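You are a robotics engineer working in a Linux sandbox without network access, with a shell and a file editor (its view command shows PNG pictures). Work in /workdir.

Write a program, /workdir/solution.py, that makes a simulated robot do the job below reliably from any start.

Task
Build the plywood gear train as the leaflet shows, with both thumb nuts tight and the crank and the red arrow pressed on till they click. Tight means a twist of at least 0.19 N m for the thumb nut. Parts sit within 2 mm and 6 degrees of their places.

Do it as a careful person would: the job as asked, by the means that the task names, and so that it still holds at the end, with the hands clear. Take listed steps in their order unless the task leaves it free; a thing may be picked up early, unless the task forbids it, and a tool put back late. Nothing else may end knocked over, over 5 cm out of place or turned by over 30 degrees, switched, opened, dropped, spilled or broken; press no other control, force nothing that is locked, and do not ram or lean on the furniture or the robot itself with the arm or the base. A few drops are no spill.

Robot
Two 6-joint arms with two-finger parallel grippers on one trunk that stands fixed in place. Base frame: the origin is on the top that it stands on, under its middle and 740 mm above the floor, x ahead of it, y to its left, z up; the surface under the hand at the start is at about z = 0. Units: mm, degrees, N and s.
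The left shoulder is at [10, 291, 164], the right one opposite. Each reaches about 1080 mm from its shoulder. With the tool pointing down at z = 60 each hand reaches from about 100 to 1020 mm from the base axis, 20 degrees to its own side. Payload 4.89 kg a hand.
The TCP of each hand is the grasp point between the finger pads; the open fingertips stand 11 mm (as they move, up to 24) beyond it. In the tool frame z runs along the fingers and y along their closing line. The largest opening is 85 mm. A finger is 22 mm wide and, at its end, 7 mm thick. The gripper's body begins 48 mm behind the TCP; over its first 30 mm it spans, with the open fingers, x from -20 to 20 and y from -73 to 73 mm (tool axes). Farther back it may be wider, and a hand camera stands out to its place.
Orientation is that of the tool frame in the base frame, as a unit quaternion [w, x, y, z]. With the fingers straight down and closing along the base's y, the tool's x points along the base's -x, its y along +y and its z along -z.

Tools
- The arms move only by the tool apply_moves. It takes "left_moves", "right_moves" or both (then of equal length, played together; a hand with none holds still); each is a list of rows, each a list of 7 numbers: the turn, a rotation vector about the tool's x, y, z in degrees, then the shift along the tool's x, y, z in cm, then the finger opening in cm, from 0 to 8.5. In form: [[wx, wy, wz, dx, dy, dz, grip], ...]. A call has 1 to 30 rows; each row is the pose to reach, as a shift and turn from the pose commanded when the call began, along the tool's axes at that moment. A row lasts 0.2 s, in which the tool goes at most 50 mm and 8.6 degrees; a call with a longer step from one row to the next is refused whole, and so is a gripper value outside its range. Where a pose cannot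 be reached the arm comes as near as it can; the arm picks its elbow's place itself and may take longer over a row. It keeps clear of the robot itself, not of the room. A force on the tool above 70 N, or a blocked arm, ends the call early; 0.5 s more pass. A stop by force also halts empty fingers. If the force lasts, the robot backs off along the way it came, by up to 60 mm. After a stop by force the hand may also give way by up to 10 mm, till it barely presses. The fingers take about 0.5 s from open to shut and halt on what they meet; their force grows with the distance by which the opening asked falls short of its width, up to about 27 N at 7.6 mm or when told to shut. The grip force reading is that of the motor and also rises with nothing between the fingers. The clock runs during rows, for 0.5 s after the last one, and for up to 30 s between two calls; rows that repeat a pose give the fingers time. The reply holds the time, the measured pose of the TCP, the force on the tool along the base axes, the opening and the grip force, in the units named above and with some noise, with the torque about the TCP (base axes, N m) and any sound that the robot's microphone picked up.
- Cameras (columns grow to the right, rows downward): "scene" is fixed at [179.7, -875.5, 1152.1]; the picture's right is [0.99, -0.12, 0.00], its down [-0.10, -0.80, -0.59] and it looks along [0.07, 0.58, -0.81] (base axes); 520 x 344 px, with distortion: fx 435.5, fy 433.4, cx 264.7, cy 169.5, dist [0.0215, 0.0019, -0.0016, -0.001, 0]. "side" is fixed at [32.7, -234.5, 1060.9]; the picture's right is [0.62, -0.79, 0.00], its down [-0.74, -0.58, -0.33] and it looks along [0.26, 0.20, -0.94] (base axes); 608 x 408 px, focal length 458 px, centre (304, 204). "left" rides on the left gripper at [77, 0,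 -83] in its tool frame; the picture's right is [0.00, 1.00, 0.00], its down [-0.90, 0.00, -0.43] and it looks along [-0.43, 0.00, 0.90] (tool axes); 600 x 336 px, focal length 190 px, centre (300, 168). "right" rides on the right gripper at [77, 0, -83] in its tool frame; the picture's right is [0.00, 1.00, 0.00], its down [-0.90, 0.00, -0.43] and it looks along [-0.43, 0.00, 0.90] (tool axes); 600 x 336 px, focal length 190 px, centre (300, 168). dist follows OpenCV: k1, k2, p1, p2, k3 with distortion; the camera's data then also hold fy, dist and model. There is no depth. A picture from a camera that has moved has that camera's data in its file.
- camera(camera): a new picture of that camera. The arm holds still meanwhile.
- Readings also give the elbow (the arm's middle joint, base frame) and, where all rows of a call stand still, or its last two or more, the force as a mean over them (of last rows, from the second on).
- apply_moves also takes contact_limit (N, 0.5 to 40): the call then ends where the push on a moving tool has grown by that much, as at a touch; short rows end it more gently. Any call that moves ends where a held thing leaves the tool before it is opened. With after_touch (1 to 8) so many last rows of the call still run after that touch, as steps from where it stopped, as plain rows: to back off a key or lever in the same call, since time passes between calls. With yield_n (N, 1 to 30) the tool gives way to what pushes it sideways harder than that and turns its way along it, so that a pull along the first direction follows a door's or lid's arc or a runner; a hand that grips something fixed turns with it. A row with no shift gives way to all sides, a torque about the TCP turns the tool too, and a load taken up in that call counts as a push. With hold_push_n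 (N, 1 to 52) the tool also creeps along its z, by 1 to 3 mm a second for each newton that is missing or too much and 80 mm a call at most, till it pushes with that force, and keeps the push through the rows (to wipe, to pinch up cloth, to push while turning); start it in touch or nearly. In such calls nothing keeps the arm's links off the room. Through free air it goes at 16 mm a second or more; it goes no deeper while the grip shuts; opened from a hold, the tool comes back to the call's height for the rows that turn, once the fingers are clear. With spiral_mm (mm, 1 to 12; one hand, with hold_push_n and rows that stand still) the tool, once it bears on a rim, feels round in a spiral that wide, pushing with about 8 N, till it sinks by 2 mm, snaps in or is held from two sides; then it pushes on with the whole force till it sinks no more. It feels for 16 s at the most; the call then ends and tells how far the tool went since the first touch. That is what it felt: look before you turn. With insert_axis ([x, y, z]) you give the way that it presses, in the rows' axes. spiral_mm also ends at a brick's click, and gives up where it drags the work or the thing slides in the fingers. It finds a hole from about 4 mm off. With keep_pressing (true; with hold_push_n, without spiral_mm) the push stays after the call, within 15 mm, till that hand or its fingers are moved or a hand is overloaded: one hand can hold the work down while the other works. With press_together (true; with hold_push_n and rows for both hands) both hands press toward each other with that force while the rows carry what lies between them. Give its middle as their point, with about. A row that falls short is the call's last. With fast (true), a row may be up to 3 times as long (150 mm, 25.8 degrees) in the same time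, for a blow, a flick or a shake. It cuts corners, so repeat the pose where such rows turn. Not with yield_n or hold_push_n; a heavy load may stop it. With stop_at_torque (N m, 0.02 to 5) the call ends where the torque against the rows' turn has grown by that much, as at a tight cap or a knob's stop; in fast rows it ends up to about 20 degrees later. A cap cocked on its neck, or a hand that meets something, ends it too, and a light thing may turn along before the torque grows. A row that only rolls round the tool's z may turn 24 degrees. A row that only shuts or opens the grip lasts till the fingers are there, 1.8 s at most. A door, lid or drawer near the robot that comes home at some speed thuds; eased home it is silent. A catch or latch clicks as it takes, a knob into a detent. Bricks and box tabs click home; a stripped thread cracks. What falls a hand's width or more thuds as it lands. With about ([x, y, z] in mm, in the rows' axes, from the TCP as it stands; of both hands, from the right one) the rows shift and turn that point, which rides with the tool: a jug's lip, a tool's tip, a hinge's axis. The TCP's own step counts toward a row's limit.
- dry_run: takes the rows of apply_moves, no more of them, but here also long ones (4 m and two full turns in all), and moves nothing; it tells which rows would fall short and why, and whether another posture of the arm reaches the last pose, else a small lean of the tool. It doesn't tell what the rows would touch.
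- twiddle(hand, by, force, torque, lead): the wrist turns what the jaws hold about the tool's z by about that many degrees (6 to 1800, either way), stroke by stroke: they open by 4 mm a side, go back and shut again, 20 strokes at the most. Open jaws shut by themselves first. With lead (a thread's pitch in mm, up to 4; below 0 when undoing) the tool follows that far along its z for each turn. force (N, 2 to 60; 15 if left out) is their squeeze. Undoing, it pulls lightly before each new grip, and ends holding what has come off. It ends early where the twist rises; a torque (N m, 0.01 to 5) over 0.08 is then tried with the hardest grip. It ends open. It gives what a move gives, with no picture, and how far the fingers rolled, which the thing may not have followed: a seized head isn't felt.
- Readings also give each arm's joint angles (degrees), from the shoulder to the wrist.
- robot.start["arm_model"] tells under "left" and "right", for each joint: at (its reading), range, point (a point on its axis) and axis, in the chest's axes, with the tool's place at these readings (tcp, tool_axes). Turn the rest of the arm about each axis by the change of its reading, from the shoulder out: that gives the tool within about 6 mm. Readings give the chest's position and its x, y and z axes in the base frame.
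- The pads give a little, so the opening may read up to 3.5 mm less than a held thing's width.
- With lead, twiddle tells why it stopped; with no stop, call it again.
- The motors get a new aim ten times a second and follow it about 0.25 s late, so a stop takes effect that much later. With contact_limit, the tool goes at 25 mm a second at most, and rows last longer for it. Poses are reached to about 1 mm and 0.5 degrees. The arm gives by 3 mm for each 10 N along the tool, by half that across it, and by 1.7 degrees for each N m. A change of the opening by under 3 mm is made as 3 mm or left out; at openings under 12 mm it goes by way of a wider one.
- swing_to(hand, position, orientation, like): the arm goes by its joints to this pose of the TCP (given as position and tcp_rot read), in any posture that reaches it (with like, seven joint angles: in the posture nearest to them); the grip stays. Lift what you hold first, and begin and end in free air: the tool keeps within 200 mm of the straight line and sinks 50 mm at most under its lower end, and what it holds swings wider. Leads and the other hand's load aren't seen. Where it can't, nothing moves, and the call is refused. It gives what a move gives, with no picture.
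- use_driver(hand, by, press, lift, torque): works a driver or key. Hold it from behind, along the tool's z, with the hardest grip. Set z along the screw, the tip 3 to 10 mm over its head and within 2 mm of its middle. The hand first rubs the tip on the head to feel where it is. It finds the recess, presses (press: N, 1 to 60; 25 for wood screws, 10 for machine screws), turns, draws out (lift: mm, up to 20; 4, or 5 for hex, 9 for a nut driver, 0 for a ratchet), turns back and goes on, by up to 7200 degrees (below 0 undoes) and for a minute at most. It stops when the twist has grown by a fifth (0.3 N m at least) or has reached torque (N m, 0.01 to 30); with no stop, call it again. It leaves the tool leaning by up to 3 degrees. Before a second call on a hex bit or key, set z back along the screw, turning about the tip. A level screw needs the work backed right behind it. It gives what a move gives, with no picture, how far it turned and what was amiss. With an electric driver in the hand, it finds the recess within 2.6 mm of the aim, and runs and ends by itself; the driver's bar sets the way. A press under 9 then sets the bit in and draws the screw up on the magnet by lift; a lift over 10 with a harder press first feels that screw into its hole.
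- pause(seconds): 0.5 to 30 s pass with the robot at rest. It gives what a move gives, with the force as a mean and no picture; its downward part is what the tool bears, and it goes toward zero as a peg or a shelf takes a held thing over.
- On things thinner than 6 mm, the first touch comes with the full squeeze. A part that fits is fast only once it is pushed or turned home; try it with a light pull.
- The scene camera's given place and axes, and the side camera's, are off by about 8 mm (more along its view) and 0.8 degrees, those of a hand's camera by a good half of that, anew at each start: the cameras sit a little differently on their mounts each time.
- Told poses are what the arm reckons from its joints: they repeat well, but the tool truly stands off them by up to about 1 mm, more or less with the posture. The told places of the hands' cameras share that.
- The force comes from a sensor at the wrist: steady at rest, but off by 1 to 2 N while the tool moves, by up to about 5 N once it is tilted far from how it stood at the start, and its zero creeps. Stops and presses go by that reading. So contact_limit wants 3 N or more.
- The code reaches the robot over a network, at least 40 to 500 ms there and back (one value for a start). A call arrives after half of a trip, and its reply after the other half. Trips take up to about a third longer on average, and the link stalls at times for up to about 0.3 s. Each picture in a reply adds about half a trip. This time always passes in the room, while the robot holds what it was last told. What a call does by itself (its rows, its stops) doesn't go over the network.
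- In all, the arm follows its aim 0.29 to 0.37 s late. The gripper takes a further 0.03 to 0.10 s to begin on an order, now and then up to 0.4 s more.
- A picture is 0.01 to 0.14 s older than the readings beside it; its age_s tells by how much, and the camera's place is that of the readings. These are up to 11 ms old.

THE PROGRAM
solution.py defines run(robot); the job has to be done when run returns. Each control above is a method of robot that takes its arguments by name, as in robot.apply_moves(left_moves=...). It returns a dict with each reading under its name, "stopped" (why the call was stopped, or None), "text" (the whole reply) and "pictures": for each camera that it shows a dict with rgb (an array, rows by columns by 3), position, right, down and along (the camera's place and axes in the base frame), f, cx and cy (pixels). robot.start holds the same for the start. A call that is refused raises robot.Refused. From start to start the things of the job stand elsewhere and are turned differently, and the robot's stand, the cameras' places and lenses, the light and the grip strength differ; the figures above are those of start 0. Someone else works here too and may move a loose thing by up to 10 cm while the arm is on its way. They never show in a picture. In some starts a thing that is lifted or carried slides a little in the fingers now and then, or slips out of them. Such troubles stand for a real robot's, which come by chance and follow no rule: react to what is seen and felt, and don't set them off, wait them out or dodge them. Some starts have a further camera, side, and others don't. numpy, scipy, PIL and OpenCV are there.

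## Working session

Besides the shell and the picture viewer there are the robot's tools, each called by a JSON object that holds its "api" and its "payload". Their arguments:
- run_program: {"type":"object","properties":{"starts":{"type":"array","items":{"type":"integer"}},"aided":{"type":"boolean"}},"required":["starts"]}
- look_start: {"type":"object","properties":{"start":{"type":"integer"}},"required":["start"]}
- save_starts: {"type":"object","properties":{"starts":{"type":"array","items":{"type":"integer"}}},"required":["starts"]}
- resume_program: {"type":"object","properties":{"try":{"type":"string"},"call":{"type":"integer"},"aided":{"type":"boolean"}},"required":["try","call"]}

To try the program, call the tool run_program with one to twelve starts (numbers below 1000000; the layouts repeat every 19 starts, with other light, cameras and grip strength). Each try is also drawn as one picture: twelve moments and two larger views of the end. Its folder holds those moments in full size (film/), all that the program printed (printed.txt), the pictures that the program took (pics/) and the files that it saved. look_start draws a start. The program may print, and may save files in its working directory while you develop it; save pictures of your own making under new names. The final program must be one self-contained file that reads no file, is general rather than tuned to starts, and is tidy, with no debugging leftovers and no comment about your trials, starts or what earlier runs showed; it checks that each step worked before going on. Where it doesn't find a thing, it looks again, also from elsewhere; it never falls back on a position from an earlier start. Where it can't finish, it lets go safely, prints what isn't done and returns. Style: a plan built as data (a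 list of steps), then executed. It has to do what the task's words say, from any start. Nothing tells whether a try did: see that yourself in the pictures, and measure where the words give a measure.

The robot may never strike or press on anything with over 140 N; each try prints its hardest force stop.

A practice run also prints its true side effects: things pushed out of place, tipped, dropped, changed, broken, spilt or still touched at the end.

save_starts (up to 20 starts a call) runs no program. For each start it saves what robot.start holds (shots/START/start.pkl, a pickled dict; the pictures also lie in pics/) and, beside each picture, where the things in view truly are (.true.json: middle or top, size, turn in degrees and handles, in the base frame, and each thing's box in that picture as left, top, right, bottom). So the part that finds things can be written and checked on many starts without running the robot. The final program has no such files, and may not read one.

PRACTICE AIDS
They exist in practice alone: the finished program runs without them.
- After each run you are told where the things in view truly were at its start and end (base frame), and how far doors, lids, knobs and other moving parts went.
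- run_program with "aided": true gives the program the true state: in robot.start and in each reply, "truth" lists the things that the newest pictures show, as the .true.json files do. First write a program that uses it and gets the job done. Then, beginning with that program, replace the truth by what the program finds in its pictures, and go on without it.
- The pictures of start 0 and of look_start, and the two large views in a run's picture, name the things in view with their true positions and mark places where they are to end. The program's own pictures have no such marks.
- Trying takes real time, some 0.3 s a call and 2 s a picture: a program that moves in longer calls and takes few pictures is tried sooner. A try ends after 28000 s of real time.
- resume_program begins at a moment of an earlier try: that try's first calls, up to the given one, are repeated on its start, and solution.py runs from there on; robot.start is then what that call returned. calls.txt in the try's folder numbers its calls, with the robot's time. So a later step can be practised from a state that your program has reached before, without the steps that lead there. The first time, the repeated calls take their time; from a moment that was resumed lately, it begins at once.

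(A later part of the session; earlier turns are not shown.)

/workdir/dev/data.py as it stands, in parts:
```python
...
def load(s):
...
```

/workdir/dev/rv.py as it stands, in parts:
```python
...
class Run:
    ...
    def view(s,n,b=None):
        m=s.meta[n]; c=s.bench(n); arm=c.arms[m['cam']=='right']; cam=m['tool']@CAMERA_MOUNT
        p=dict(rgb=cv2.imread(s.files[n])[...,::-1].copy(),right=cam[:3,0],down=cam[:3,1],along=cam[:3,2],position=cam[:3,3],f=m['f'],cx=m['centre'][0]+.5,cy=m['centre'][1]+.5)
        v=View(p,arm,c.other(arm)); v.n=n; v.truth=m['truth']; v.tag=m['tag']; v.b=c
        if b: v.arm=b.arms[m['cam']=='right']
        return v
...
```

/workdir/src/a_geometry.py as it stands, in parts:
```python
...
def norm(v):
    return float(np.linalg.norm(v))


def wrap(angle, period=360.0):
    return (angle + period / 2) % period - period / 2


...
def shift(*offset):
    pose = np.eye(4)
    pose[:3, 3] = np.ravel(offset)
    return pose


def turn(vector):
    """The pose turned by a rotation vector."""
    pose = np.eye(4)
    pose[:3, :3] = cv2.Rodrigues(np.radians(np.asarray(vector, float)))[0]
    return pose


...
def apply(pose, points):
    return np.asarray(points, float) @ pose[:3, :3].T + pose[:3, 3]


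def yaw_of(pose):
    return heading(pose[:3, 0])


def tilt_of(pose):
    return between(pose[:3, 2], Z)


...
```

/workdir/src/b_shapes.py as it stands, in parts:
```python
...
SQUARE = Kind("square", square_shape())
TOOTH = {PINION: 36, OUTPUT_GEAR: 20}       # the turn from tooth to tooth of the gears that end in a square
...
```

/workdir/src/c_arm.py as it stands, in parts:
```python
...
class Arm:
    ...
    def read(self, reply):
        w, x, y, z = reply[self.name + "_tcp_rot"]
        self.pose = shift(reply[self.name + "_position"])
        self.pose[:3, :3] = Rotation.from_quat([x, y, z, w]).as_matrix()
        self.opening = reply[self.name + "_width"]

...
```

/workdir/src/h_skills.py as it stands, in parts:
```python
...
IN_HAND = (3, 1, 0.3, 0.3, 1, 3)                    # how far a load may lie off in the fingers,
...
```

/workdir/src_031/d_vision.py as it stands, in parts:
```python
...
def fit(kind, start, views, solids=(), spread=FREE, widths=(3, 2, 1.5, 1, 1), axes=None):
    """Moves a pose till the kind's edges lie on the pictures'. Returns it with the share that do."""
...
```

```bash
cd /workdir && export OMP_NUM_THREADS=1 OPENBLAS_NUM_THREADS=1 && grep -A12 "^ load 147\|^ load 14[0-9] " runs/031_start202/log.txt | grep -v "^  #" | cut -c1-200 | head; cat > dev/x4.py <<'E'
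exec(open('/workdir/dev/rv.py').read())
np.set_printoptions(precision=2,suppress=True,linewidth=200)
for name,n in(('031_start202',150),('031_start203',244),('030_start135',279),('028_start124',342),('030_start132',222),('027_start111',189),('030_start149',254),('031_start211',265),('028_start124',706),('030_start145',813),('031_start201',145)):
    r=Run(name)
    if n not in r.meta: n=min(k for k in r.meta if k>n and r.meta[k]['tag'][-1]=='line_up')
    v=r.view(n); arm=v.arm; kind=arm.load.kind; expected=v.tool@arm.hold; axes=v.tool@shift(apply(arm.hold,kind.middle))
    t=min([t for t in v.truth if t['name']==kind.name],key=lambda t:norm(t['centre']-apply(expected,kind.middle))); print(name,n,kind.name,'exp',apply(expected,kind.middle),'%.0f %.0f'%(yaw_of(expected),tilt_of(expected)),'true',t['centre'],t['yaw'],t['tilt'],v.tag[-2:])
    out=[]
    for s in range(-40,41,5):
        p,u=fit(kind,expected@turn(s*Z),[v],(),IN_HAND,axes=axes); sq=fit(SQUARE,p@shift(0,0,kind.height-SQUARE.height),[v],(),(.5,.5,.3,.01,.01,.01),(1.5,1,.7))[1] if kind in TOOTH else 0
        out.append('%d>%.0f:%.2f%s'%(s,wrap(yaw_of(p)-yaw_of(expected)),u,'/%.2f'%sq if sq else ''))
    print('   ',' '.join(out))
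E
python dev/x4.py
```

```text
 load 147 sup 0.5 d [0.6 0.2 0. ] [ 0.  -0.4 -0.1] drive pinion c[378.68  -2.43 143.2 ] yaw 26.2 tilt 0.7 ~err[ 0.7 -0.4  0.2] yaw 26 tilt 1
 base sup [0.63, 0.63, 0.63, 0.37, 0.37] d [-0.26  0.24] -0.06 err[-0.1  0.4  0. ] yaw -154 tilt 0
   felt False miss [-0.1  0.3  0.7] h 53.6
 load 150 sup 0.2 d [-0.6 -0.2  0. ] [-0.  -0.4 -0.2] drive pinion c[377.59  -2.38  87.88] yaw 26.5 tilt 0.6 ~err[ 0.6 -0.4 -0.1] yaw 9 tilt 0
 base sup [0.64, 0.64, 0.64, 0.35, 0.4] d [ 0.32 -0.17] 0.11 err[0.3 0.2 0. ] yaw -154 tilt 0
   felt True miss [-0.4 -0.   5.8] h 21.6
 base sup [0.59, 0.39, 0.59, 0.32, 0.38] d [-0.06 -0.03] -0.00 err[ 0.2  0.2 -0. ] yaw -154 tilt 0
 onpin 154 -0.1 drive pinion c[378.55  -2.56  55.96] yaw 25.4 tilt 0.1 ~err[ 0.5 -0.6 -0. ] yaw 8 tilt 0
   sups find_on_pin [0.35, 0.28, 0.29, 0.29, 0.27, 0.27, 0.29, 0.26] 
031_start202 150 drive pinion exp [378.21  -2.29  87.9 ] 26 0 true [377.0, -2.0, 88.0] 9.0 0 ['bring_over', 'line_up']
    -40>-38:0.19/0.13 -35>-35:0.20/0.13 -30>-33:0.18/0.15 -25>-19:0.52/0.24 -20>-18:0.55/0.24 -15>-17:0.55/0.25 -10>-16:0.51/0.26 -5>-3:0.19/0.15 0>0:0.20/0.14 5>2:0.19/0.14 10>16:0.35/0.10 15>18:0.44/0.09 20>18:0.45/0.08 25>19:0.42/0.08 30>33:0.14/0.07 35>36:0.16/0.06 40>38:0.18/0.08
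031_start203 244 output gear exp [319.85  31.65 133.15] -90 0 true [320.0, 31.0, 134.0] 98.0 0 ['bring_over', 'line_up']
    -40>-42:0.13/0.12 -35>-32:0.48/0.16 -30>-32:0.48/0.16 -25>-23:0.12/0.18 -20>-22:0.14/0.16 -15>-12:0.48/0.14 -10>-12:0.48/0.13 -5>-3:0.14/0.18 0>-2:0.14/0.19 5>8:0.50/0.23 10>8:0.50/0.23 15>17:0.15/0.22 20>18:0.15/0.22 25>28:0.49/0.19 30>28:0.48/0.19 35>37:0.13/0.13 40>38:0.13/0.13
030_start135 279 output gear exp [326.82 530.04 115.22] 156 0 true [327.0, 530.0, 115.0] -29.0 0 ['recover', 'set_down']
    -40>-42:0.25/0.11 -35>-35:0.16/0.15 -30>-28:0.24/0.11 -25>-25:0.46/0.20 -20>-22:0.23/0.16 -15>-15:0.15/0.18 -10>-8:0.27/0.33 -5>-5:0.49/0.35 0>-2:0.26/0.31 5>6:0.17/0.26 10>12:0.24/0.14 15>15:0.46/0.16 20>18:0.25/0.10 25>25:0.14/0.13 30>32:0.23/0.05 35>35:0.45/0.13 40>38:0.26/0.12
028_start124 342 double gear exp [277.1   58.92 115.3 ] -146 0 true [277.0, 60.0, 115.0] 42.0 3 ['bring_over', 'line_up']
    -40>-37:0.15 -35>-35:0.19 -30>-31:0.35 -25>-29:0.34 -20>-20:0.15 -15>-15:0.14 -10>-11:0.30 -5>-5:0.14 0>2:0.14 5>5:0.17 10>9:0.50 15>10:0.41 20>21:0.13 25>25:0.12 30>29:0.32 35>34:0.16 40>41:0.18
030_start132 222 double gear exp [ 410.35 -135.2   120.19] 90 68 true [410.0, -135.0, 120.0] 24.0 68 ['put_on', 'set_down']
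    -40>-66:0.00 -35>-62:0.00 -30>-57:0.00 -25>-51:0.00 -20>-44:0.00 -15>-35:0.00 -10>-25:0.00 -5>-13:0.00 0>0:0.00 5>13:0.00 10>25:0.00 15>35:0.00 20>44:0.00 25>51:0.00 30>57:0.00 35>62:0.00 40>66:0.00
027_start111 189 double gear exp [260.09 285.13 114.59] -15 0 true [259.0, 285.0, 113.0] -20.0 6 ['put_on', 'set_down']
    -40>-39:0.18 -35>-36:0.17 -30>-31:0.14 -25>-25:0.13 -20>-19:0.15 -15>-16:0.14 -10>-11:0.15 -5>-4:0.15 0>0:0.16 5>4:0.16 10>9:0.15 15>15:0.14 20>21:0.15 25>24:0.16 30>29:0.17 35>35:0.14 40>41:0.15
030_start149 254 double gear exp [ 469.59 -345.05  120.7 ] 30 68 true [470.0, -345.0, 121.0] 69.0 62 ['put_on', 'set_down']
    -40>-17:0.25 -35>-15:0.22 -30>-13:0.23 -25>-10:0.25 -20>-8:0.26 -15>-6:0.29 -10>-4:0.31 -5>-1:0.25 0>-1:0.22 5>1:0.23 10>3:0.24 15>5:0.26 20>8:0.30 25>10:0.32 30>13:0.27 35>15:0.23 40>17:0.23
031_start211 265 pillar sleeve exp [342.67  25.   125.5 ] -4 0 true [341.0, 25.0, 126.0] -120.0 1 ['bring_over', 'line_up']
    -40>-40:0.29 -35>-35:0.23 -30>-30:0.24 -25>-25:0.29 -20>-20:0.24 -15>-15:0.25 -10>-10:0.29 -5>-5:0.24 0>0:0.24 5>5:0.29 10>10:0.24 15>15:0.25 20>20:0.29 25>25:0.24 30>30:0.24 35>35:0.29 40>40:0.23
028_start124 706 thumb nut exp [365.24 255.49 116.74] -151 15 true [365.0, 255.0, 116.0] -164.0 16 ['put_on', 'set_down']
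    -40>-38:0.17 -35>-34:0.16 -30>-29:0.17 -25>-24:0.17 -20>-19:0.16 -15>-14:0.17 -10>-9:0.17 -5>-4:0.16 0>1:0.17 5>6:0.17 10>11:0.16 15>16:0.17 20>21:0.17 25>26:0.16 30>31:0.17 35>36:0.17 40>41:0.16
030_start145 813 crank exp [374.99   6.76 119.29] -166 0 true [375.0, 7.0, 120.0] -168.0 0 ['bring_over', 'line_up']
    -40>-38:0.13 -35>-35:0.15 -30>-30:0.13 -25>-24:0.16 -20>-22:0.19 -15>-14:0.15 -10>-9:0.19 -5>-3:0.24 0>-2:0.25 5>3:0.19 10>10:0.19 15>14:0.18 20>18:0.17 25>25:0.17 30>31:0.18 35>36:0.18 40>41:0.18
031_start201 147 drive pinion exp [330.82  67.46  87.12] 12 0 true [330.0, 67.0, 88.0] -168.0 0 ['bring_over', 'line_up']
    -40>-37:0.35/0.06 -35>-36:0.36/0.06 -30>-35:0.32/0.05 -25>-22:0.14/0.12 -20>-19:0.18/0.15 -15>-17:0.18/0.17 -10>-6:0.29/0.27 -5>-1:0.43/0.30 0>-0:0.45/0.31 5>1:0.43/0.32 10>8:0.25/0.23 15>16:0.18/0.16 20>19:0.16/0.14 25>22:0.14/0.13 30>34:0.32/0.07 35>36:0.35/0.06 40>37:0.35/0.05
```

```bash
cd /workdir; wc -l src/*.py; cat src/h_skills.py
```

```text
   164 src/a_geometry.py
   387 src/b_shapes.py
   175 src/c_arm.py
   230 src/d_vision.py
   196 src/d_vision2.py
   196 src/e_rig.py
   274 src/f_bench.py
   261 src/g_grasps.py
   404 src/h_skills.py
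    39 src/i_plan.py
  2326 total


# ----------------------------------------------------------------------------
# Taking parts and fitting them.
# ----------------------------------------------------------------------------

TRIES = 8
HOVER = 108.0               # a load stays above this until the base has been seen again
TOUCH = 6.0                 # N
PUSHES = (14, 26, 38, 52)   # N, one after the other till a hub clicks
TIGHT = 0.27                # N m
ASKEW = 3.0                 # the arrow and the crank may point off by less than this
HANGING = 0.4               # how sure a find on a pin has to be
THREAD = 1.0                # mm a turn
WIGGLES = (1.5, -1.5, 3, -3, 4.5, -4.5, 7, -7)      # turns that are tried where teeth stand on teeth
IN_HAND = (3, 1, 0.3, 0.3, 1, 3)                    # how far a load may lie off in the fingers,
SLID = (5, 1, 2, 0.5, 8, 3)                         # how far if it has slid (with z along the camera's ray),
ON_PIN = (0.4, 0.4, 5, 0.5, 0.5, 5)                 # and how far a part on its pin


@dataclass(eq=False)
class Step:
    """A part and its seat."""
    kind: Kind
    where: str
    x: float                    # along the base
    z: float                    # the height of the part's underside
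    entry: float                # the height at which it meets its pin
    driver: float = None        # the axle whose gear it meshes with or sits on
    fasten: object = None       # what is done once it has slid down
    proud: float = 0.0          # how far above its seat it stands till then

    def __str__(self):
        return f"the {self.kind.name} {self.where}"


class Handler(Planner):
    """Takes parts, sees how they lie in the hand, and sets them down."""

    def way_in(self, part, move):
        """The pose from which the hand can go straight to the part, or None. Beside the arm's foot,
        the way along the tool's own axis may be in reach where the usual, steeper one is not."""
        arm, tool, solids = move.arm, part.pose @ move.grasp, self.solids(part)
        usual, flatter = backed(tool, APPROACH - 10, self.on_base(part)), tool @ shift(0, 0, -45)
        if self.in_reach(arm, creeping(arm.aim, usual, tool)):
            return usual
        way = creeping(arm.aim, flatter, tool)
        hand = placed(way, hand_balls(move.opening))
        load = placed(way[:-2] @ inverse(move.grasp), part.kind.balls)
        clear = solid_gaps(hand, solids + part.solids()).min() > SPARE / 2 and solid_gaps(load, solids).min() > 0
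        return flatter if clear and not self.on_base(part) and self.in_reach(arm, way) else None

    def seize(self, part, move, views):
        """Brings the hand to the part, with a last look on the way, and shuts it.
        Returns False, with nothing touched, where the hand can't get there."""
        arm, kind, upward = move.arm, part.kind, self.on_base(part)
        self.park(self.other(arm))
        self.set_grip(arm, move.opening)
        if not self.go(arm, backed(part.pose @ move.grasp, APPROACH, upward)):
            self.failed.append(part.pose @ move.grasp)
            return False
        view, solids = self.picture(arm), self.solids(part)
        pose, support = fit(kind, part.pose, [view], solids, FLAT)
        if support > 0.2 and norm(apply(pose, kind.middle) - part.middle) < 3.5:
            spread = FLAT if off_level(part.pose) < 4 else FREE
            part.pose, _ = fit(kind, pose, [view, view, *views], solids, spread, (1.5, 1, 1))
        elif len(self.failed) < 2:
            self.failed.append(part.pose @ move.grasp)
            raise Trouble(f"the {kind.name} seems to have moved")
        tool, move.via = part.pose @ move.grasp, self.way_in(part, move)
        if move.via is None:
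            self.barred.append(tool)
            return False
        self.feel(arm, tool, TOUCH, move.via)
        if norm(arm.pose[:3, 3] - tool[:3, 3]) < 3:
            self.set_grip(arm, 0)
        if arm.grip or not -4.5 < arm.opening - move.width < 2.5:
            self.failed.append(tool)
            self.set_grip(arm, move.opening)
            self.glide(arm, backed(tool, APPROACH, upward), via=move.via)
            raise Trouble(f"the fingers did not close on the {kind.name} as they should")
        arm.load, arm.origin, arm.span = part, part.pose, move.width
        arm.hold = inverse(arm.pose) @ part.pose
        arm.hold[1, 3] = inverse(move.grasp)[1, 3]
        return True

    def take(self, part, seat, views):
        """Lifts the part by the best grasp that the hand can get to. Returns the move that it belongs to."""
        for _ in range(12):
            move = self.choose_move(part, seat)
            if self.seize(part, move, views):
                self.glide(move.arm, backed(part.pose @ move.grasp, APPROACH, self.on_base(part)), via=move.via)
                return move
        raise Trouble(f"there is no clear way to the {part.kind.name}")

    def see_load(self, view):
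        """Finds how the load lies in the hand. Returns how well that fits."""
        arm = view.arm
        kind, expected = arm.load.kind, view.tool @ arm.hold
        axes = view.tool @ shift(apply(arm.hold, kind.middle))
        pose, support = fit(kind, expected, [view], (), IN_HAND, axes=axes)
        axes = axes @ turn(aligning(Z, (apply(arm.hold, kind.middle) - arm.mount[:3, 3]) * (1, 0, 1)))
        slides = [axes @ nudge([across, 0, 0, 0, pitch, 0]) @ inverse(axes) @ expected
                  for across, pitch in itertools.product((0, -3.5, 3.5, -7, 7), (0, -8, 8))]
        slid, better = max((fit(kind, start, [view], (), SLID, (3, 2, 1.5, 1, 1, 1), axes) for start in slides),
                           key=lambda result: result[1])
        if better > support + 0.07:
            pose, support = slid, better
        arm.load.pose, arm.hold = pose, inverse(view.tool) @ pose
        return support

    def release(self, arm):
        part, arm.load = arm.load, None
        part.pose = arm.pose @ arm.hold
        self.set_grip(arm, arm.span + RELEASE)

    def rise(self, arm):
        """Draws the hand straight up, also from a push; where the arm's foot is in the way, along its own axis."""
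        if not self.follow(arm, straight(arm.aim, backed(arm.aim, APPROACH, True)), 25):
            self.follow(arm, straight(arm.aim, arm.aim @ shift(0, 0, -45)), 25)

    def set_down(self, arm, goal):
        self.travel(arm, backed(goal @ inverse(arm.hold), APPROACH, True))
        self.see_load(self.picture(arm))
        tool = goal @ inverse(arm.hold)
        self.feel(arm, backed(tool, -3, True), 4, backed(tool, APPROACH - 10, True))
        self.release(arm)
        self.rise(arm)

    def recover(self):
        """Gets the hands clear, and puts a load back where it was taken."""
        for arm in self.arms:
            for _ in range(2):
                with contextlib.suppress(Trouble):
                    if arm.load in self.fitted.values():
                        self.release(arm)
                    if arm.pose[2, 3] < 160:
                        self.rise(arm)
                    if arm.load:
                        self.set_down(arm, arm.origin)
                    break


class Builder(Handler):
    """Fits parts on the base."""

    def gear_on(self, axle):
        return next(part for step, part in self.fitted.items() if step.x == axle and step.kind in GEARS)

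    def seat(self, step, driven=True):
        """Where the step's part belongs, turned to suit the gear that drives it."""
        spin = 0.0
        if driven and step.driver is not None:
            spin = yaw_of(self.gear_on(step.driver).pose) - yaw_of(self.base.pose)
            spin = -wrap(spin, 36) / RATIO if step.kind in GEARS else wrap(spin, 90)
        return self.base.pose @ flat(step.x, 0, step.z, spin)

    def over(self, arm, step, twin, z):
        """The tool's pose with the load over its seat at that height."""
        return shift(0, 0, z - step.z) @ self.seat(step) @ twin @ inverse(arm.hold)

    @staticmethod
    def height(kind, pose):
        """How high the underside of an upright part is."""
        return apply(pose, kind.middle)[2] - kind.middle[2]

    def read_shaft(self, gear):
        """Finds how a fitted gear and its square are turned."""
        views = self.look_round(self.nearest_arm(gear.middle), apply(gear.pose, (gear.kind.height - 8) * Z))
        self.check_base(views)
        self.refit_spin(gear, views, np.arange(-0.5, 0.5, 0.25) * TOOTH[gear.kind])
        gear.pose = read_square(gear, views, self.solids(gear))

    def refit_spin(self, gear, views, spins=(0,)):
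        fits = [fit(gear.kind, gear.pose @ turn(spin * Z), views, self.solids(gear), (0.3, 0.3, 0.3, 0.01, 0.01, 5))
                for spin in spins]
        pose, support = max(fits, key=lambda result: result[1])
        if support > 0.25:
            gear.pose = gear.pose @ turn(wrap(yaw_of(pose) - yaw_of(gear.pose)) * Z)

    def line_up(self, arm, step):
        """Sees how the load, the base and the driving gear stand."""
        view = self.picture(arm)
        if self.see_load(view) < 0.15:
            raise Trouble(f"the {step.kind.name} has turned in the fingers")
        self.check_base([view])
        if step.driver is not None:
            self.refit_spin(self.gear_on(step.driver), [view])

    def bring_over(self, arm, step, twin):
        """Brings the load to just above its pin."""
        self.travel(arm, self.over(arm, step, twin, HOVER))
        self.line_up(arm, step)
        self.feel(arm, self.over(arm, step, twin, step.entry + 7), 4, self.over(arm, step, twin, HOVER - 3))
        self.line_up(arm, step)

    def lower(self, arm, step, tool):
        """Slides the load down from that pose of the tool. It feels for the pin where the load bears
        on a rim, and turns a gear a little where it stands on teeth."""
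        rest, wiggles, spirals = step.z + step.proud, [0, *WIGGLES], 3
        while True:
            self.feel(arm, backed(tool, rest - 6 - self.height(step.kind, tool @ arm.hold), True), TOUCH + 2, tool)
            above = self.height(step.kind, arm.pose @ arm.hold) - rest
            if above < 1.8:
                return
            if step.kind in GEARS and step.driver is not None and 3.5 < above < 8.5 and len(wiggles) > 1:
                self.feel(arm, backed(arm.aim, 2, True), TOUCH)
                tool = about((arm.aim @ arm.hold)[:3, 3], (wiggles[1] - wiggles.pop(0)) * Z) @ arm.aim
            elif spirals:
                self.play(arm, [arm.aim] * 3, hold_push_n=8, spiral_mm=4, insert_axis=(-arm.pose[2, :3]).tolist())
                tool, spirals = arm.aim, spirals - 1
            elif above < min(6, step.entry - rest - 4):
                return
            else:
                raise Trouble(f"the {step.kind.name} does not go down")

    def straighten(self, arm, step, twin):
        """Turns the load on its pin to lie as the leaflet shows. The gear that drives it turns along."""
        pose, gear = arm.aim @ arm.hold, self.gear_on(step.driver)
        spin = wrap(yaw_of(self.seat(step, False) @ twin) - yaw_of(pose))
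        self.feel(arm, about(pose[:3, 3], spin * Z) @ backed(arm.aim, 0.3, True), TOUCH)
        gear.pose = gear.pose @ turn(spin * (-RATIO if step.kind in GEARS else 1) * Z)

    def find_on_pin(self, step, part, views):
        """Finds a part on its pin. Returns how far above its seat it is, or None if it is not seen there."""
        if not views:
            return None
        self.refit_base(views[-1])
        kind, seat = part.kind, self.seat(step)
        upright = turn(aligning(part.pose[:3, 2], Z * np.sign(part.pose[2, 2]))) @ part.pose
        starts = [shift(apply(seat, kind.middle + above * Z) - apply(upright, kind.middle)) @ upright
                  for above in np.arange(0, min(step.entry - step.z, 26), 3.2)]
        pose, support = max((fit(kind, start, views, self.solids(part), ON_PIN) for start in starts),
                            key=lambda result: result[1])
        above = self.height(kind, pose) - step.z
        if support < 0.24 or above < -2.2 or norm((apply(pose, kind.middle) - apply(seat, kind.middle))[:2]) > 2:
            return None
        part.pose = pose
        return above

    def look_at_pin(self, step):
        target = apply(self.seat(step), step.kind.middle)
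        return self.look_round(self.nearest_arm(target), target, max(130, 1.6 * step.kind.radius))

    def slide_on(self, arm, step, twin):
        """Puts the load on its pin, lets go and sees that it is down; if need be, from all sides."""
        part = arm.load
        self.lower(arm, step, self.over(arm, step, twin, step.entry + 4))
        if step.driver is not None:
            self.straighten(arm, step, twin)
        self.release(arm)
        above = self.find_on_pin(step, part, [self.picture(arm)])
        self.rise(arm)
        if above is None or above > step.proud + 2.5:
            above = self.find_on_pin(step, part, self.look_at_pin(step))
        if above is None or above > step.proud + 2.5:
            raise Trouble(f"the {step.kind.name} is not down on its seat")
        self.fitted[step] = part

    def locate(self, step):
        """The part for the step and pictures that show it. It may have been left or have fallen on its pin."""
        kind, seat = step.kind, self.seat(step)
        over = [part for part in self.loose(kind) if norm((part.pose - seat)[:2, 3]) < 8]
        views = self.look_at_pin(step) if over or self.missing(kind) else []
        if views:
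            self.check_base(views)
            rest = [thing for thing in self.things if thing not in over]
            pose, sure = Search(views, rest, rest).hanging(kind, self.seat(step), step.entry)
            if sure > HANGING:
                part = Thing(kind, pose)
                if kind in TOOTH:
                    part.pose = read_square(part, views, self.solids(*over))
                self.things = [*rest, part]
                return part, views
        part = min(self.hunt(kind), key=lambda thing: norm(thing.middle - seat[:3, 3]))
        return part, self.study(part)

    def put_on(self, step):
        """Brings a part to its seat, by way of the table where one grasp won't do. Returns the arm that did."""
        for _ in range(5):
            part, views = self.locate(step)
            seat = self.seat(step)
            move = self.take(part, seat, views)
            if move.direct:
                twin = inverse(seat) @ move.goal
                self.bring_over(move.arm, step, twin)
                self.snaps = 0
                self.slide_on(move.arm, step, twin)
                return move.arm
            self.set_down(move.arm, move.goal)
        raise Trouble(f"the {step.kind.name} can't be taken the right way")

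    def stand_over(self, first, place, opening, sweep=0):
        """Brings a hand upright above the place, with room to roll by that sweep; the first one if it can.
        Returns the arm and its tool's pose at the place."""
        solids = self.solids(*self.fitted.values())
        for least, arm in itertools.product((8, -KNUCKLE_SLACK), (first, self.other(first))):
            self.park(self.other(arm))
            for swing in sorted(range(-180, 180, 15), key=abs):
                tool = pointing_down(place, arm.facing + swing)
                rolled = tool @ np.array([turn(roll * Z) for roll in range(0, sweep + 1, 15)])
                gaps = self.gaps(arm, rolled, opening, solids)
                if gaps[0] > 8 and gaps.min() > least:
                    self.set_grip(arm, opening)
                    if self.go(arm, backed(tool, 45, True)):
                        return arm, tool
        raise Trouble("neither hand has room over the base")

    def twiddle(self, arm, **arguments):
        """Turns a nut stroke by stroke. Returns whether it got as tight as asked."""
        reply = self.call("twiddle", hand=arm.name, **arguments)
        arm.aim, arm.grip = arm.pose, arm.opening
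        return "torque asked for" in reply["text"]

    def screw_down(self, arm, step):
        """Runs the nut down its thread till it is tight. One that jams on the way is turned back a little."""
        nut, width = self.fitted[step], NUT.handles[0].width
        reach = (tip_reach(width) + 3) * Z
        arm, tool = self.stand_over(arm, apply(self.seat(step), reach), width + 13, 180)
        views = [self.picture(arm)]
        self.check_base(views)
        self.find_on_pin(step, nut, views)
        tool[:3, 3] = apply(self.seat(step), reach)
        if self.feel(arm, backed(tool, self.height(NUT, nut.pose) - step.z, True), TOUCH):
            raise Trouble("the fingers do not go round the thumb nut")
        for _ in range(7):
            left = arm.pose[2, 3] - tool[2, 3]
            tight = self.twiddle(arm, by=float(np.clip(360 * left / THREAD, 360, 1440)), torque=TIGHT,
                                 lead=THREAD if left > 0 else 0.05)
            if arm.opening < width - 3:
                del self.fitted[step]
                raise Trouble("the thumb nut is not between the fingers")
            if tight:
                seen = self.find_on_pin(step, nut, [self.picture(arm)])
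                if (arm.pose[2, 3] - tool[2, 3] if seen is None else seen) < 2.5:
                    return self.rise(arm)
                self.twiddle(arm, by=-180, lead=-THREAD)
                self.set_grip(arm, width + 13)
        raise Trouble("the thumb nut does not get tight")

    def press_home(self, arm, step):
        """Presses the hub with the shut fingertips till it clicks."""
        if not self.snaps:
            arm, tool = self.stand_over(arm, apply(self.seat(step), (ARROW.height + tip_reach(0)) * Z), 0)
            self.feel(arm, backed(tool, -2, True), TOUCH)
            if not self.snaps and abs(arm.pose[2, 3] - tool[2, 3] - step.proud) > 3:
                del self.fitted[step]
                raise Trouble(f"the fingertips do not meet the {step.kind.name} where it should be")
            for push in PUSHES:
                if not self.snaps:
                    self.play(arm, [arm.aim] * 8, hold_push_n=push)
            self.rise(arm)
        if not self.snaps:
            raise Trouble(f"the {step.kind.name} does not click")
        self.true_up()

    def true_up(self):
        """Sees to it that the arrow and the crank point as the leaflet shows. Either may turn the other."""
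        pointers = [step for step in self.fitted if step.fasten is Builder.press_home]
        for _ in range(4):
            if not sum(map(self.point, pointers)):
                return
        raise Trouble("the arrow and the crank do not point the same way")

    def point(self, step):
        """Looks where a part on a square points, and turns it if it is off. Returns whether it was."""
        part, views = self.fitted[step], self.look_at_pin(step)
        self.check_base(views)
        self.refit_spin(part, views, range(-90, 91, 10))
        seat = self.seat(step, False)
        if abs(wrap(yaw_of(part.pose) - yaw_of(seat))) < ASKEW:
            return False
        for arm in self.arms_by_distance(part.middle):
            move = self.direct_move(arm, part, seat)
            if move and self.seize(part, move, views):
                self.straighten(arm, step, np.eye(4))
                self.release(arm)
                self.rise(arm)
                break
        return True

    def attempt(self, step, arm):
        if self.base_lost:
            self.find_base_again()
        if step not in self.fitted:
            if step.fasten is Builder.press_home:
                self.read_shaft(self.gear_on(step.driver))
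            arm = self.put_on(step)
        if step.fasten:
            step.fasten(self, arm, step)

    def carry_out(self, step):
        """Does one step of the plan, trying again where something goes wrong."""
        self.failed, self.barred = [], []
        for arm in self.arms:
            arm.caution = CAUTION
        for count in range(TRIES):
            self.enough = FOUND * 0.9 ** max(0, count - 1)
            try:
                return self.attempt(step, self.arms[count % 2])
            except Trouble as trouble:
                print(f"{step}: {trouble}")
                self.recover()
        raise Trouble(f"{step} went wrong {TRIES} times")
```

```bash
cd /workdir; cat src/i_plan.py; cat src/c_arm.py
```

```text
# ----------------------------------------------------------------------------
# The plan, in the leaflet's order.
# ----------------------------------------------------------------------------

SCREWED = {"fasten": Builder.screw_down, "proud": 5.8}
PRESSED = {"fasten": Builder.press_home, "proud": 1.2}
PLAN = [
    Step(SHORT_SPACER, "on the third axle", AXLES[2], WASHER_TOP, AXLE_TOPS[2]),
    Step(TALL_SPACER, "on the fourth axle", AXLES[3], WASHER_TOP, AXLE_TOPS[3]),
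    Step(PINION, "on the first axle", AXLES[0], WASHER_TOP, AXLE_TOPS[0]),
    Step(DOUBLE_GEAR, "on the second axle", AXLES[1], WASHER_TOP, AXLE_TOPS[1], driver=AXLES[0]),
    Step(DOUBLE_GEAR, "on the third axle", AXLES[2], WASHER_TOP + 9, AXLE_TOPS[2], driver=AXLES[1]),
    Step(OUTPUT_GEAR, "on the fourth axle", AXLES[3], WASHER_TOP + 18, AXLE_TOPS[3], driver=AXLES[2]),
    Step(SLEEVE, "on the first post", POSTS[0], PLATE_TOP, POST_TOP),
    Step(SLEEVE, "on the second post", POSTS[1], PLATE_TOP, POST_TOP),
    Step(BRIDGE, "on the sleeves", 0, BRIDGE_SEAT, SQUARE_TOP),
    Step(NUT, "tight on the first post", POSTS[0], NUT_SEAT, POST_TOP, **SCREWED),
    Step(NUT, "tight on the second post", POSTS[1], NUT_SEAT, POST_TOP, **SCREWED),
    Step(ARROW, "pressed on the output gear", AXLES[3], SHOULDER, SQUARE_TOP, driver=AXLES[3], **PRESSED),
    Step(CRANK, "pressed on the drive pinion", AXLES[0], SHOULDER, SQUARE_TOP, driver=AXLES[0], **PRESSED),
]


def run(robot):
    builder, to_do = Builder(robot), list(PLAN)
    try:
        builder.survey()
        while to_do:
            builder.carry_out(to_do[0])
            to_do.pop(0)
        print("The gear train is built.")
    except Trouble as trouble:
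        print(f"Stopped, because {trouble}. Not done: {'; '.join(map(str, to_do))}.")
    builder.recover()
    for arm in builder.arms:
        with contextlib.suppress(Trouble):
            builder.park(arm)


# ----------------------------------------------------------------------------
# The arms: their kinematics and their bulk.
# ----------------------------------------------------------------------------

UPPER_ARM, FOREARM, ARM_OFFSET, WRIST_LINK, TOOL_LENGTH = 425.0, 392.0, 134.0, 100.0, 242.0
CAMERA_MOUNT = frame(Y, (-0.9026, 0, -0.4305), (-0.4305, 0, 0.9026), (77, 0, -83))
OPEN = 85.0
KNUCKLE_SLACK = 7.0     # the balls that cover the hand stand out by this much before its knuckles
CAUTION = 5.0       # kept between a hand and its own arm; it grows where the robot stops a hand short
HAND_BULK = np.array([(0, -69, -50, 35), (0, 69, -50, 35), (0, -44, 2, 34), (0, 44, 2, 34),
                      (88, 0, -102, 35), (-21, 0, -99, 64)], float)     # as the robot reckons it against itself


def tip_reach(opening):
    """How far the fingertips stand beyond the TCP; they swing on a link as they shut."""
    return math.sqrt(57.5 ** 2 - (opening / 2 - 5.7) ** 2) - 33.35


def pointing_down(position, camera_side, lean=0.0):
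    """A tool pose with its camera toward that heading; a positive lean puts the fingers under it."""
    return shift(position) @ turn(camera_side * Z) @ turn((180 - lean) * Y) @ turn(180 * Z)


def finger_solids(opening):
    tip, y = tip_reach(opening), opening / 2
    solids = [box(-20, 20, -40, 40, -110, -48)]
    for s in (-1, 1):
        solids += [box(-11, 11, s * y, s * (y + 9), tip - 44, tip),
                   box(-18, 18, s * (y - 1), s * (y + 32), tip - 90, tip - 40)]
    return solids


def hand_balls(opening):
    """Balls (x, y, z, radius) in the tool's frame that cover the gripper and its camera."""
    tip, y = tip_reach(opening), opening / 2
    balls = [(x, s * (y + out), tip - back, 0) for s in (-1, 1) for x in (-11, -4, 4, 11)
             for back, out in ((0, 0), (0, 7), (6, 0), (9, 8.5), (18, 0), (18, 9), (28, 9))]
    for s in (-1, 1):
        balls += [(x, s * (y + out), tip - 50, 13) for x in (-8, 8) for out in (8, 24)]
        balls += [(0, s * (y + 20), tip - 72, 25), (0, s * 52, -78, 27), (0, s * 16, -68, 25)]
    balls += [(0, 0, -115, 50), (0, 0, -160, 46), (-42, 0, -104, 34), (80, 0, -101, 30), (55, 0, -122, 22)]
    return np.array(balls, float)


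def placed(poses, balls):
    """The balls in each of the poses."""
    centres = balls[:, :3] @ poses[:, :3, :3].transpose(0, 2, 1) + poses[:, None, :3, 3]
    return np.concatenate([centres, np.broadcast_to(balls[:, 3:], centres.shape[:2] + (1,))], 2)


def ball_gaps(a, b):
    """For each pose, the least gap between two sets of balls."""
    apart = np.sqrt(sum((a[:, :, None, k] - b[:, None, :, k]) ** 2 for k in range(3)))
    return (apart - a[:, :, None, 3] - b[:, None, :, 3]).min((1, 2))


def solid_gaps(balls, solids, table=True):
    """For each pose, the least gap between its balls and the table or the solids."""
    gaps = (balls[..., 2] - balls[..., 3]).min(1) if table else np.full(len(balls), np.inf)
    centres, radii = np.ascontiguousarray(balls[..., :3]), balls[..., 3]
    low = np.array([(centres[..., k] - radii).min() for k in range(3)]) - 20
    high = np.array([(centres[..., k] + radii).max() for k in range(3)]) + 20
    for solid in solids:
        extent = np.abs(solid.pose[:3, :3]) @ solid.half
        if (solid.pose[:3, 3] + extent > low).all() and (solid.pose[:3, 3] - extent < high).all():
            gaps = np.minimum(gaps, (solid.distance(centres) - radii).min(1))
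    return gaps


class Arm:
    """One arm. The sums are those of the right arm; the left one is its mirror image."""

    def __init__(self, name, start):
        model = start["arm_model"][name]
        self.name = name
        self.side = 1 if name == "left" else -1
        self.mirror = np.array([1.0, -self.side, 1.0])
        self.root = np.array(model["point"][0]) + start["chest position"]
        self.limits = np.delete(np.array(model["range"]), 2, 0) + (3, -3)
        self.home = pointing_down((330, self.root[1] + 80 * self.side, 260), 180 + 20 * self.side)
        self.front = np.array([330.0, 250 * self.side, 0])
        self.mount = CAMERA_MOUNT
        self.cast = np.zeros(2)
        self.load, self.origin = None, None     # the part in the fingers, and the pose that it was taken from
        self.hold, self.span = np.eye(4), 0.0   # its pose in the tool's frame, and its width across the fingers
        self.caution = CAUTION
        self.read(start)
        self.aim, self.grip = self.pose, min(OPEN, self.opening)

    def read(self, reply):
        w, x, y, z = reply[self.name + "_tcp_rot"]
        self.pose = shift(reply[self.name + "_position"])
        self.pose[:3, :3] = Rotation.from_quat([x, y, z, w]).as_matrix()
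        self.opening = reply[self.name + "_width"]

    @property
    def facing(self):
        """The heading of the side of the hand that has the camera."""
        return heading(self.pose[:3, 0])

    def _plane(self, wrists):
        """The arm's swing, and the directions along and across its plane."""
        away = (wrists - self.root) * self.mirror
        far = np.maximum(np.hypot(away[:, 0], away[:, 1]), ARM_OFFSET)
        swing = np.arctan2(away[:, 1], away[:, 0]) - np.arcsin(ARM_OFFSET / far)
        ahead = np.column_stack([np.cos(swing), np.sin(swing), 0 * swing])
        return swing, ahead, np.cross(Z, ahead)

    def wrist_coordinates(self, poses):
        """The wrist's place, its link's slope and its last two joints, for each tool pose."""
        wrists = poses[:, :3, 3] - TOOL_LENGTH * poses[:, :3, 2]
        _, ahead, across = self._plane(wrists)
        x, z = poses[:, :3, 0] * self.mirror, poses[:, :3, 2] * self.mirror
        link = unit(np.cross(z, across))
        angles = [np.arctan2((link * ahead).sum(1), link[:, 2]), np.arccos((z * across).sum(1).clip(-1, 1)),
                  np.arctan2((np.cross(x, link) * z).sum(1), -(link * x).sum(1))]
        return np.column_stack([wrists, *np.degrees(angles)])

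    def poses_at(self, coordinates):
        _, ahead, across = self._plane(coordinates[:, :3])
        slope, bend, roll = np.radians(coordinates[:, 3:]).T[..., None]
        link = ahead * np.sin(slope) + Z * np.cos(slope)
        z = across * np.cos(bend) + np.cross(across, link) * np.sin(bend)
        x = -link * np.cos(roll) - np.cross(z, link) * np.sin(roll)
        x, z = x * self.mirror, z * self.mirror
        poses = np.tile(np.eye(4), (len(x), 1, 1))
        poses[:, :3] = np.stack([x, np.cross(z, x), z, coordinates[:, :3] + TOOL_LENGTH * z], 2)
        return poses

    def posture(self, poses):
        """Joint angles, whether they can be had, and balls that cover the links, for each pose."""
        coordinates = self.wrist_coordinates(poses)
        swing, ahead, across = self._plane(coordinates[:, :3])
        slope = np.radians(coordinates[:, 3:4])
        link = ahead * np.sin(slope) + Z * np.cos(slope)
        wrist = (coordinates[:, :3] - self.root) * self.mirror
        end = wrist - WRIST_LINK * link - ARM_OFFSET * across
        out, up = (end * ahead).sum(1), end[:, 2]
        cosine = (out ** 2 + up ** 2 - UPPER_ARM ** 2 - FOREARM ** 2) / (2 * UPPER_ARM * FOREARM)
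        bend = np.arccos(cosine.clip(-1, 1))
        lift = np.arctan2(out, up) - np.arctan2(FOREARM * np.sin(bend), UPPER_ARM + FOREARM * np.cos(bend))
        joints = np.column_stack([np.degrees([swing, lift, bend, lift + bend - slope[:, 0] + np.pi / 2]).T,
                                  coordinates[:, 4:]])
        possible = ((joints >= self.limits[:, 0]) & (joints <= self.limits[:, 1])).all(1)
        possible &= (np.abs(joints[:, 2] - 89) < 69) & (np.abs(joints[:, 4] - 90) < 38) & (out > 30)
        possible &= (joints[:, 1] > -49.5) | (np.abs(joints[:, 0] + 60.5) > 24.5)      # the elbow and the mast
        elbow = UPPER_ARM * (ahead * np.sin(lift)[:, None] + Z * np.cos(lift)[:, None])
        z = poses[:, :3, 2] * self.mirror
        balls = [(0 * end - Z * down, radius) for down, radius in ((150, 78), (105, 68), (55, 63), (0, 63))]
        balls += [(across * y, 63) for y in (50, 100, 150)]
        balls += [(across * 138 + elbow * k, 53) for k in np.linspace(0.14, 1, 8)]
        balls += [(elbow + across * y, 60) for y in (80, 20)]
        balls += [(elbow + (end - elbow) * k + across * 7, 42) for k in np.linspace(0.15, 1, 8)]
        balls += [(end + across * y, 44) for y in (-10, 65, 130)]
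        balls += [(wrist - link * 50, 42), (wrist, 46), (wrist - z * 20, 44), (wrist + z * 45, 42)]
        return joints, possible, np.stack([np.column_stack([centre * self.mirror + self.root,
                                                            np.full(len(end), radius)])
                                           for centre, radius in balls], 1)

    def balls(self, parked=False):
        """The whole arm as it stands, or, with some room to spare, as it does when it is parked."""
        pose = (self.home if parked else self.pose)[None]
        balls = np.concatenate([self.posture(pose)[2], placed(pose, hand_balls(self.opening)[::-1][:27])], 1)
        return balls + (0, 0, 0, 12 * parked)

    def reaches(self, poses, load, other, solids, daring):
        """Which poses the arm can take, clear of itself and the other arm, and with its links clear of the solids."""
        _, possible, links = self.posture(poses)
        hand = placed(poses, np.vstack([HAND_BULK, load[::5] + (0, 0, 0, 15)]))
        return (possible & (ball_gaps(hand, links[:, :15]) > self.caution - daring)
                & (ball_gaps(links[:, 26:], links[:, :13]) > 30)
                & (ball_gaps(np.concatenate([links[:, 9:], hand], 1), other) > 20)
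                & (solid_gaps(links[:, 15:], solids) > 15))
```

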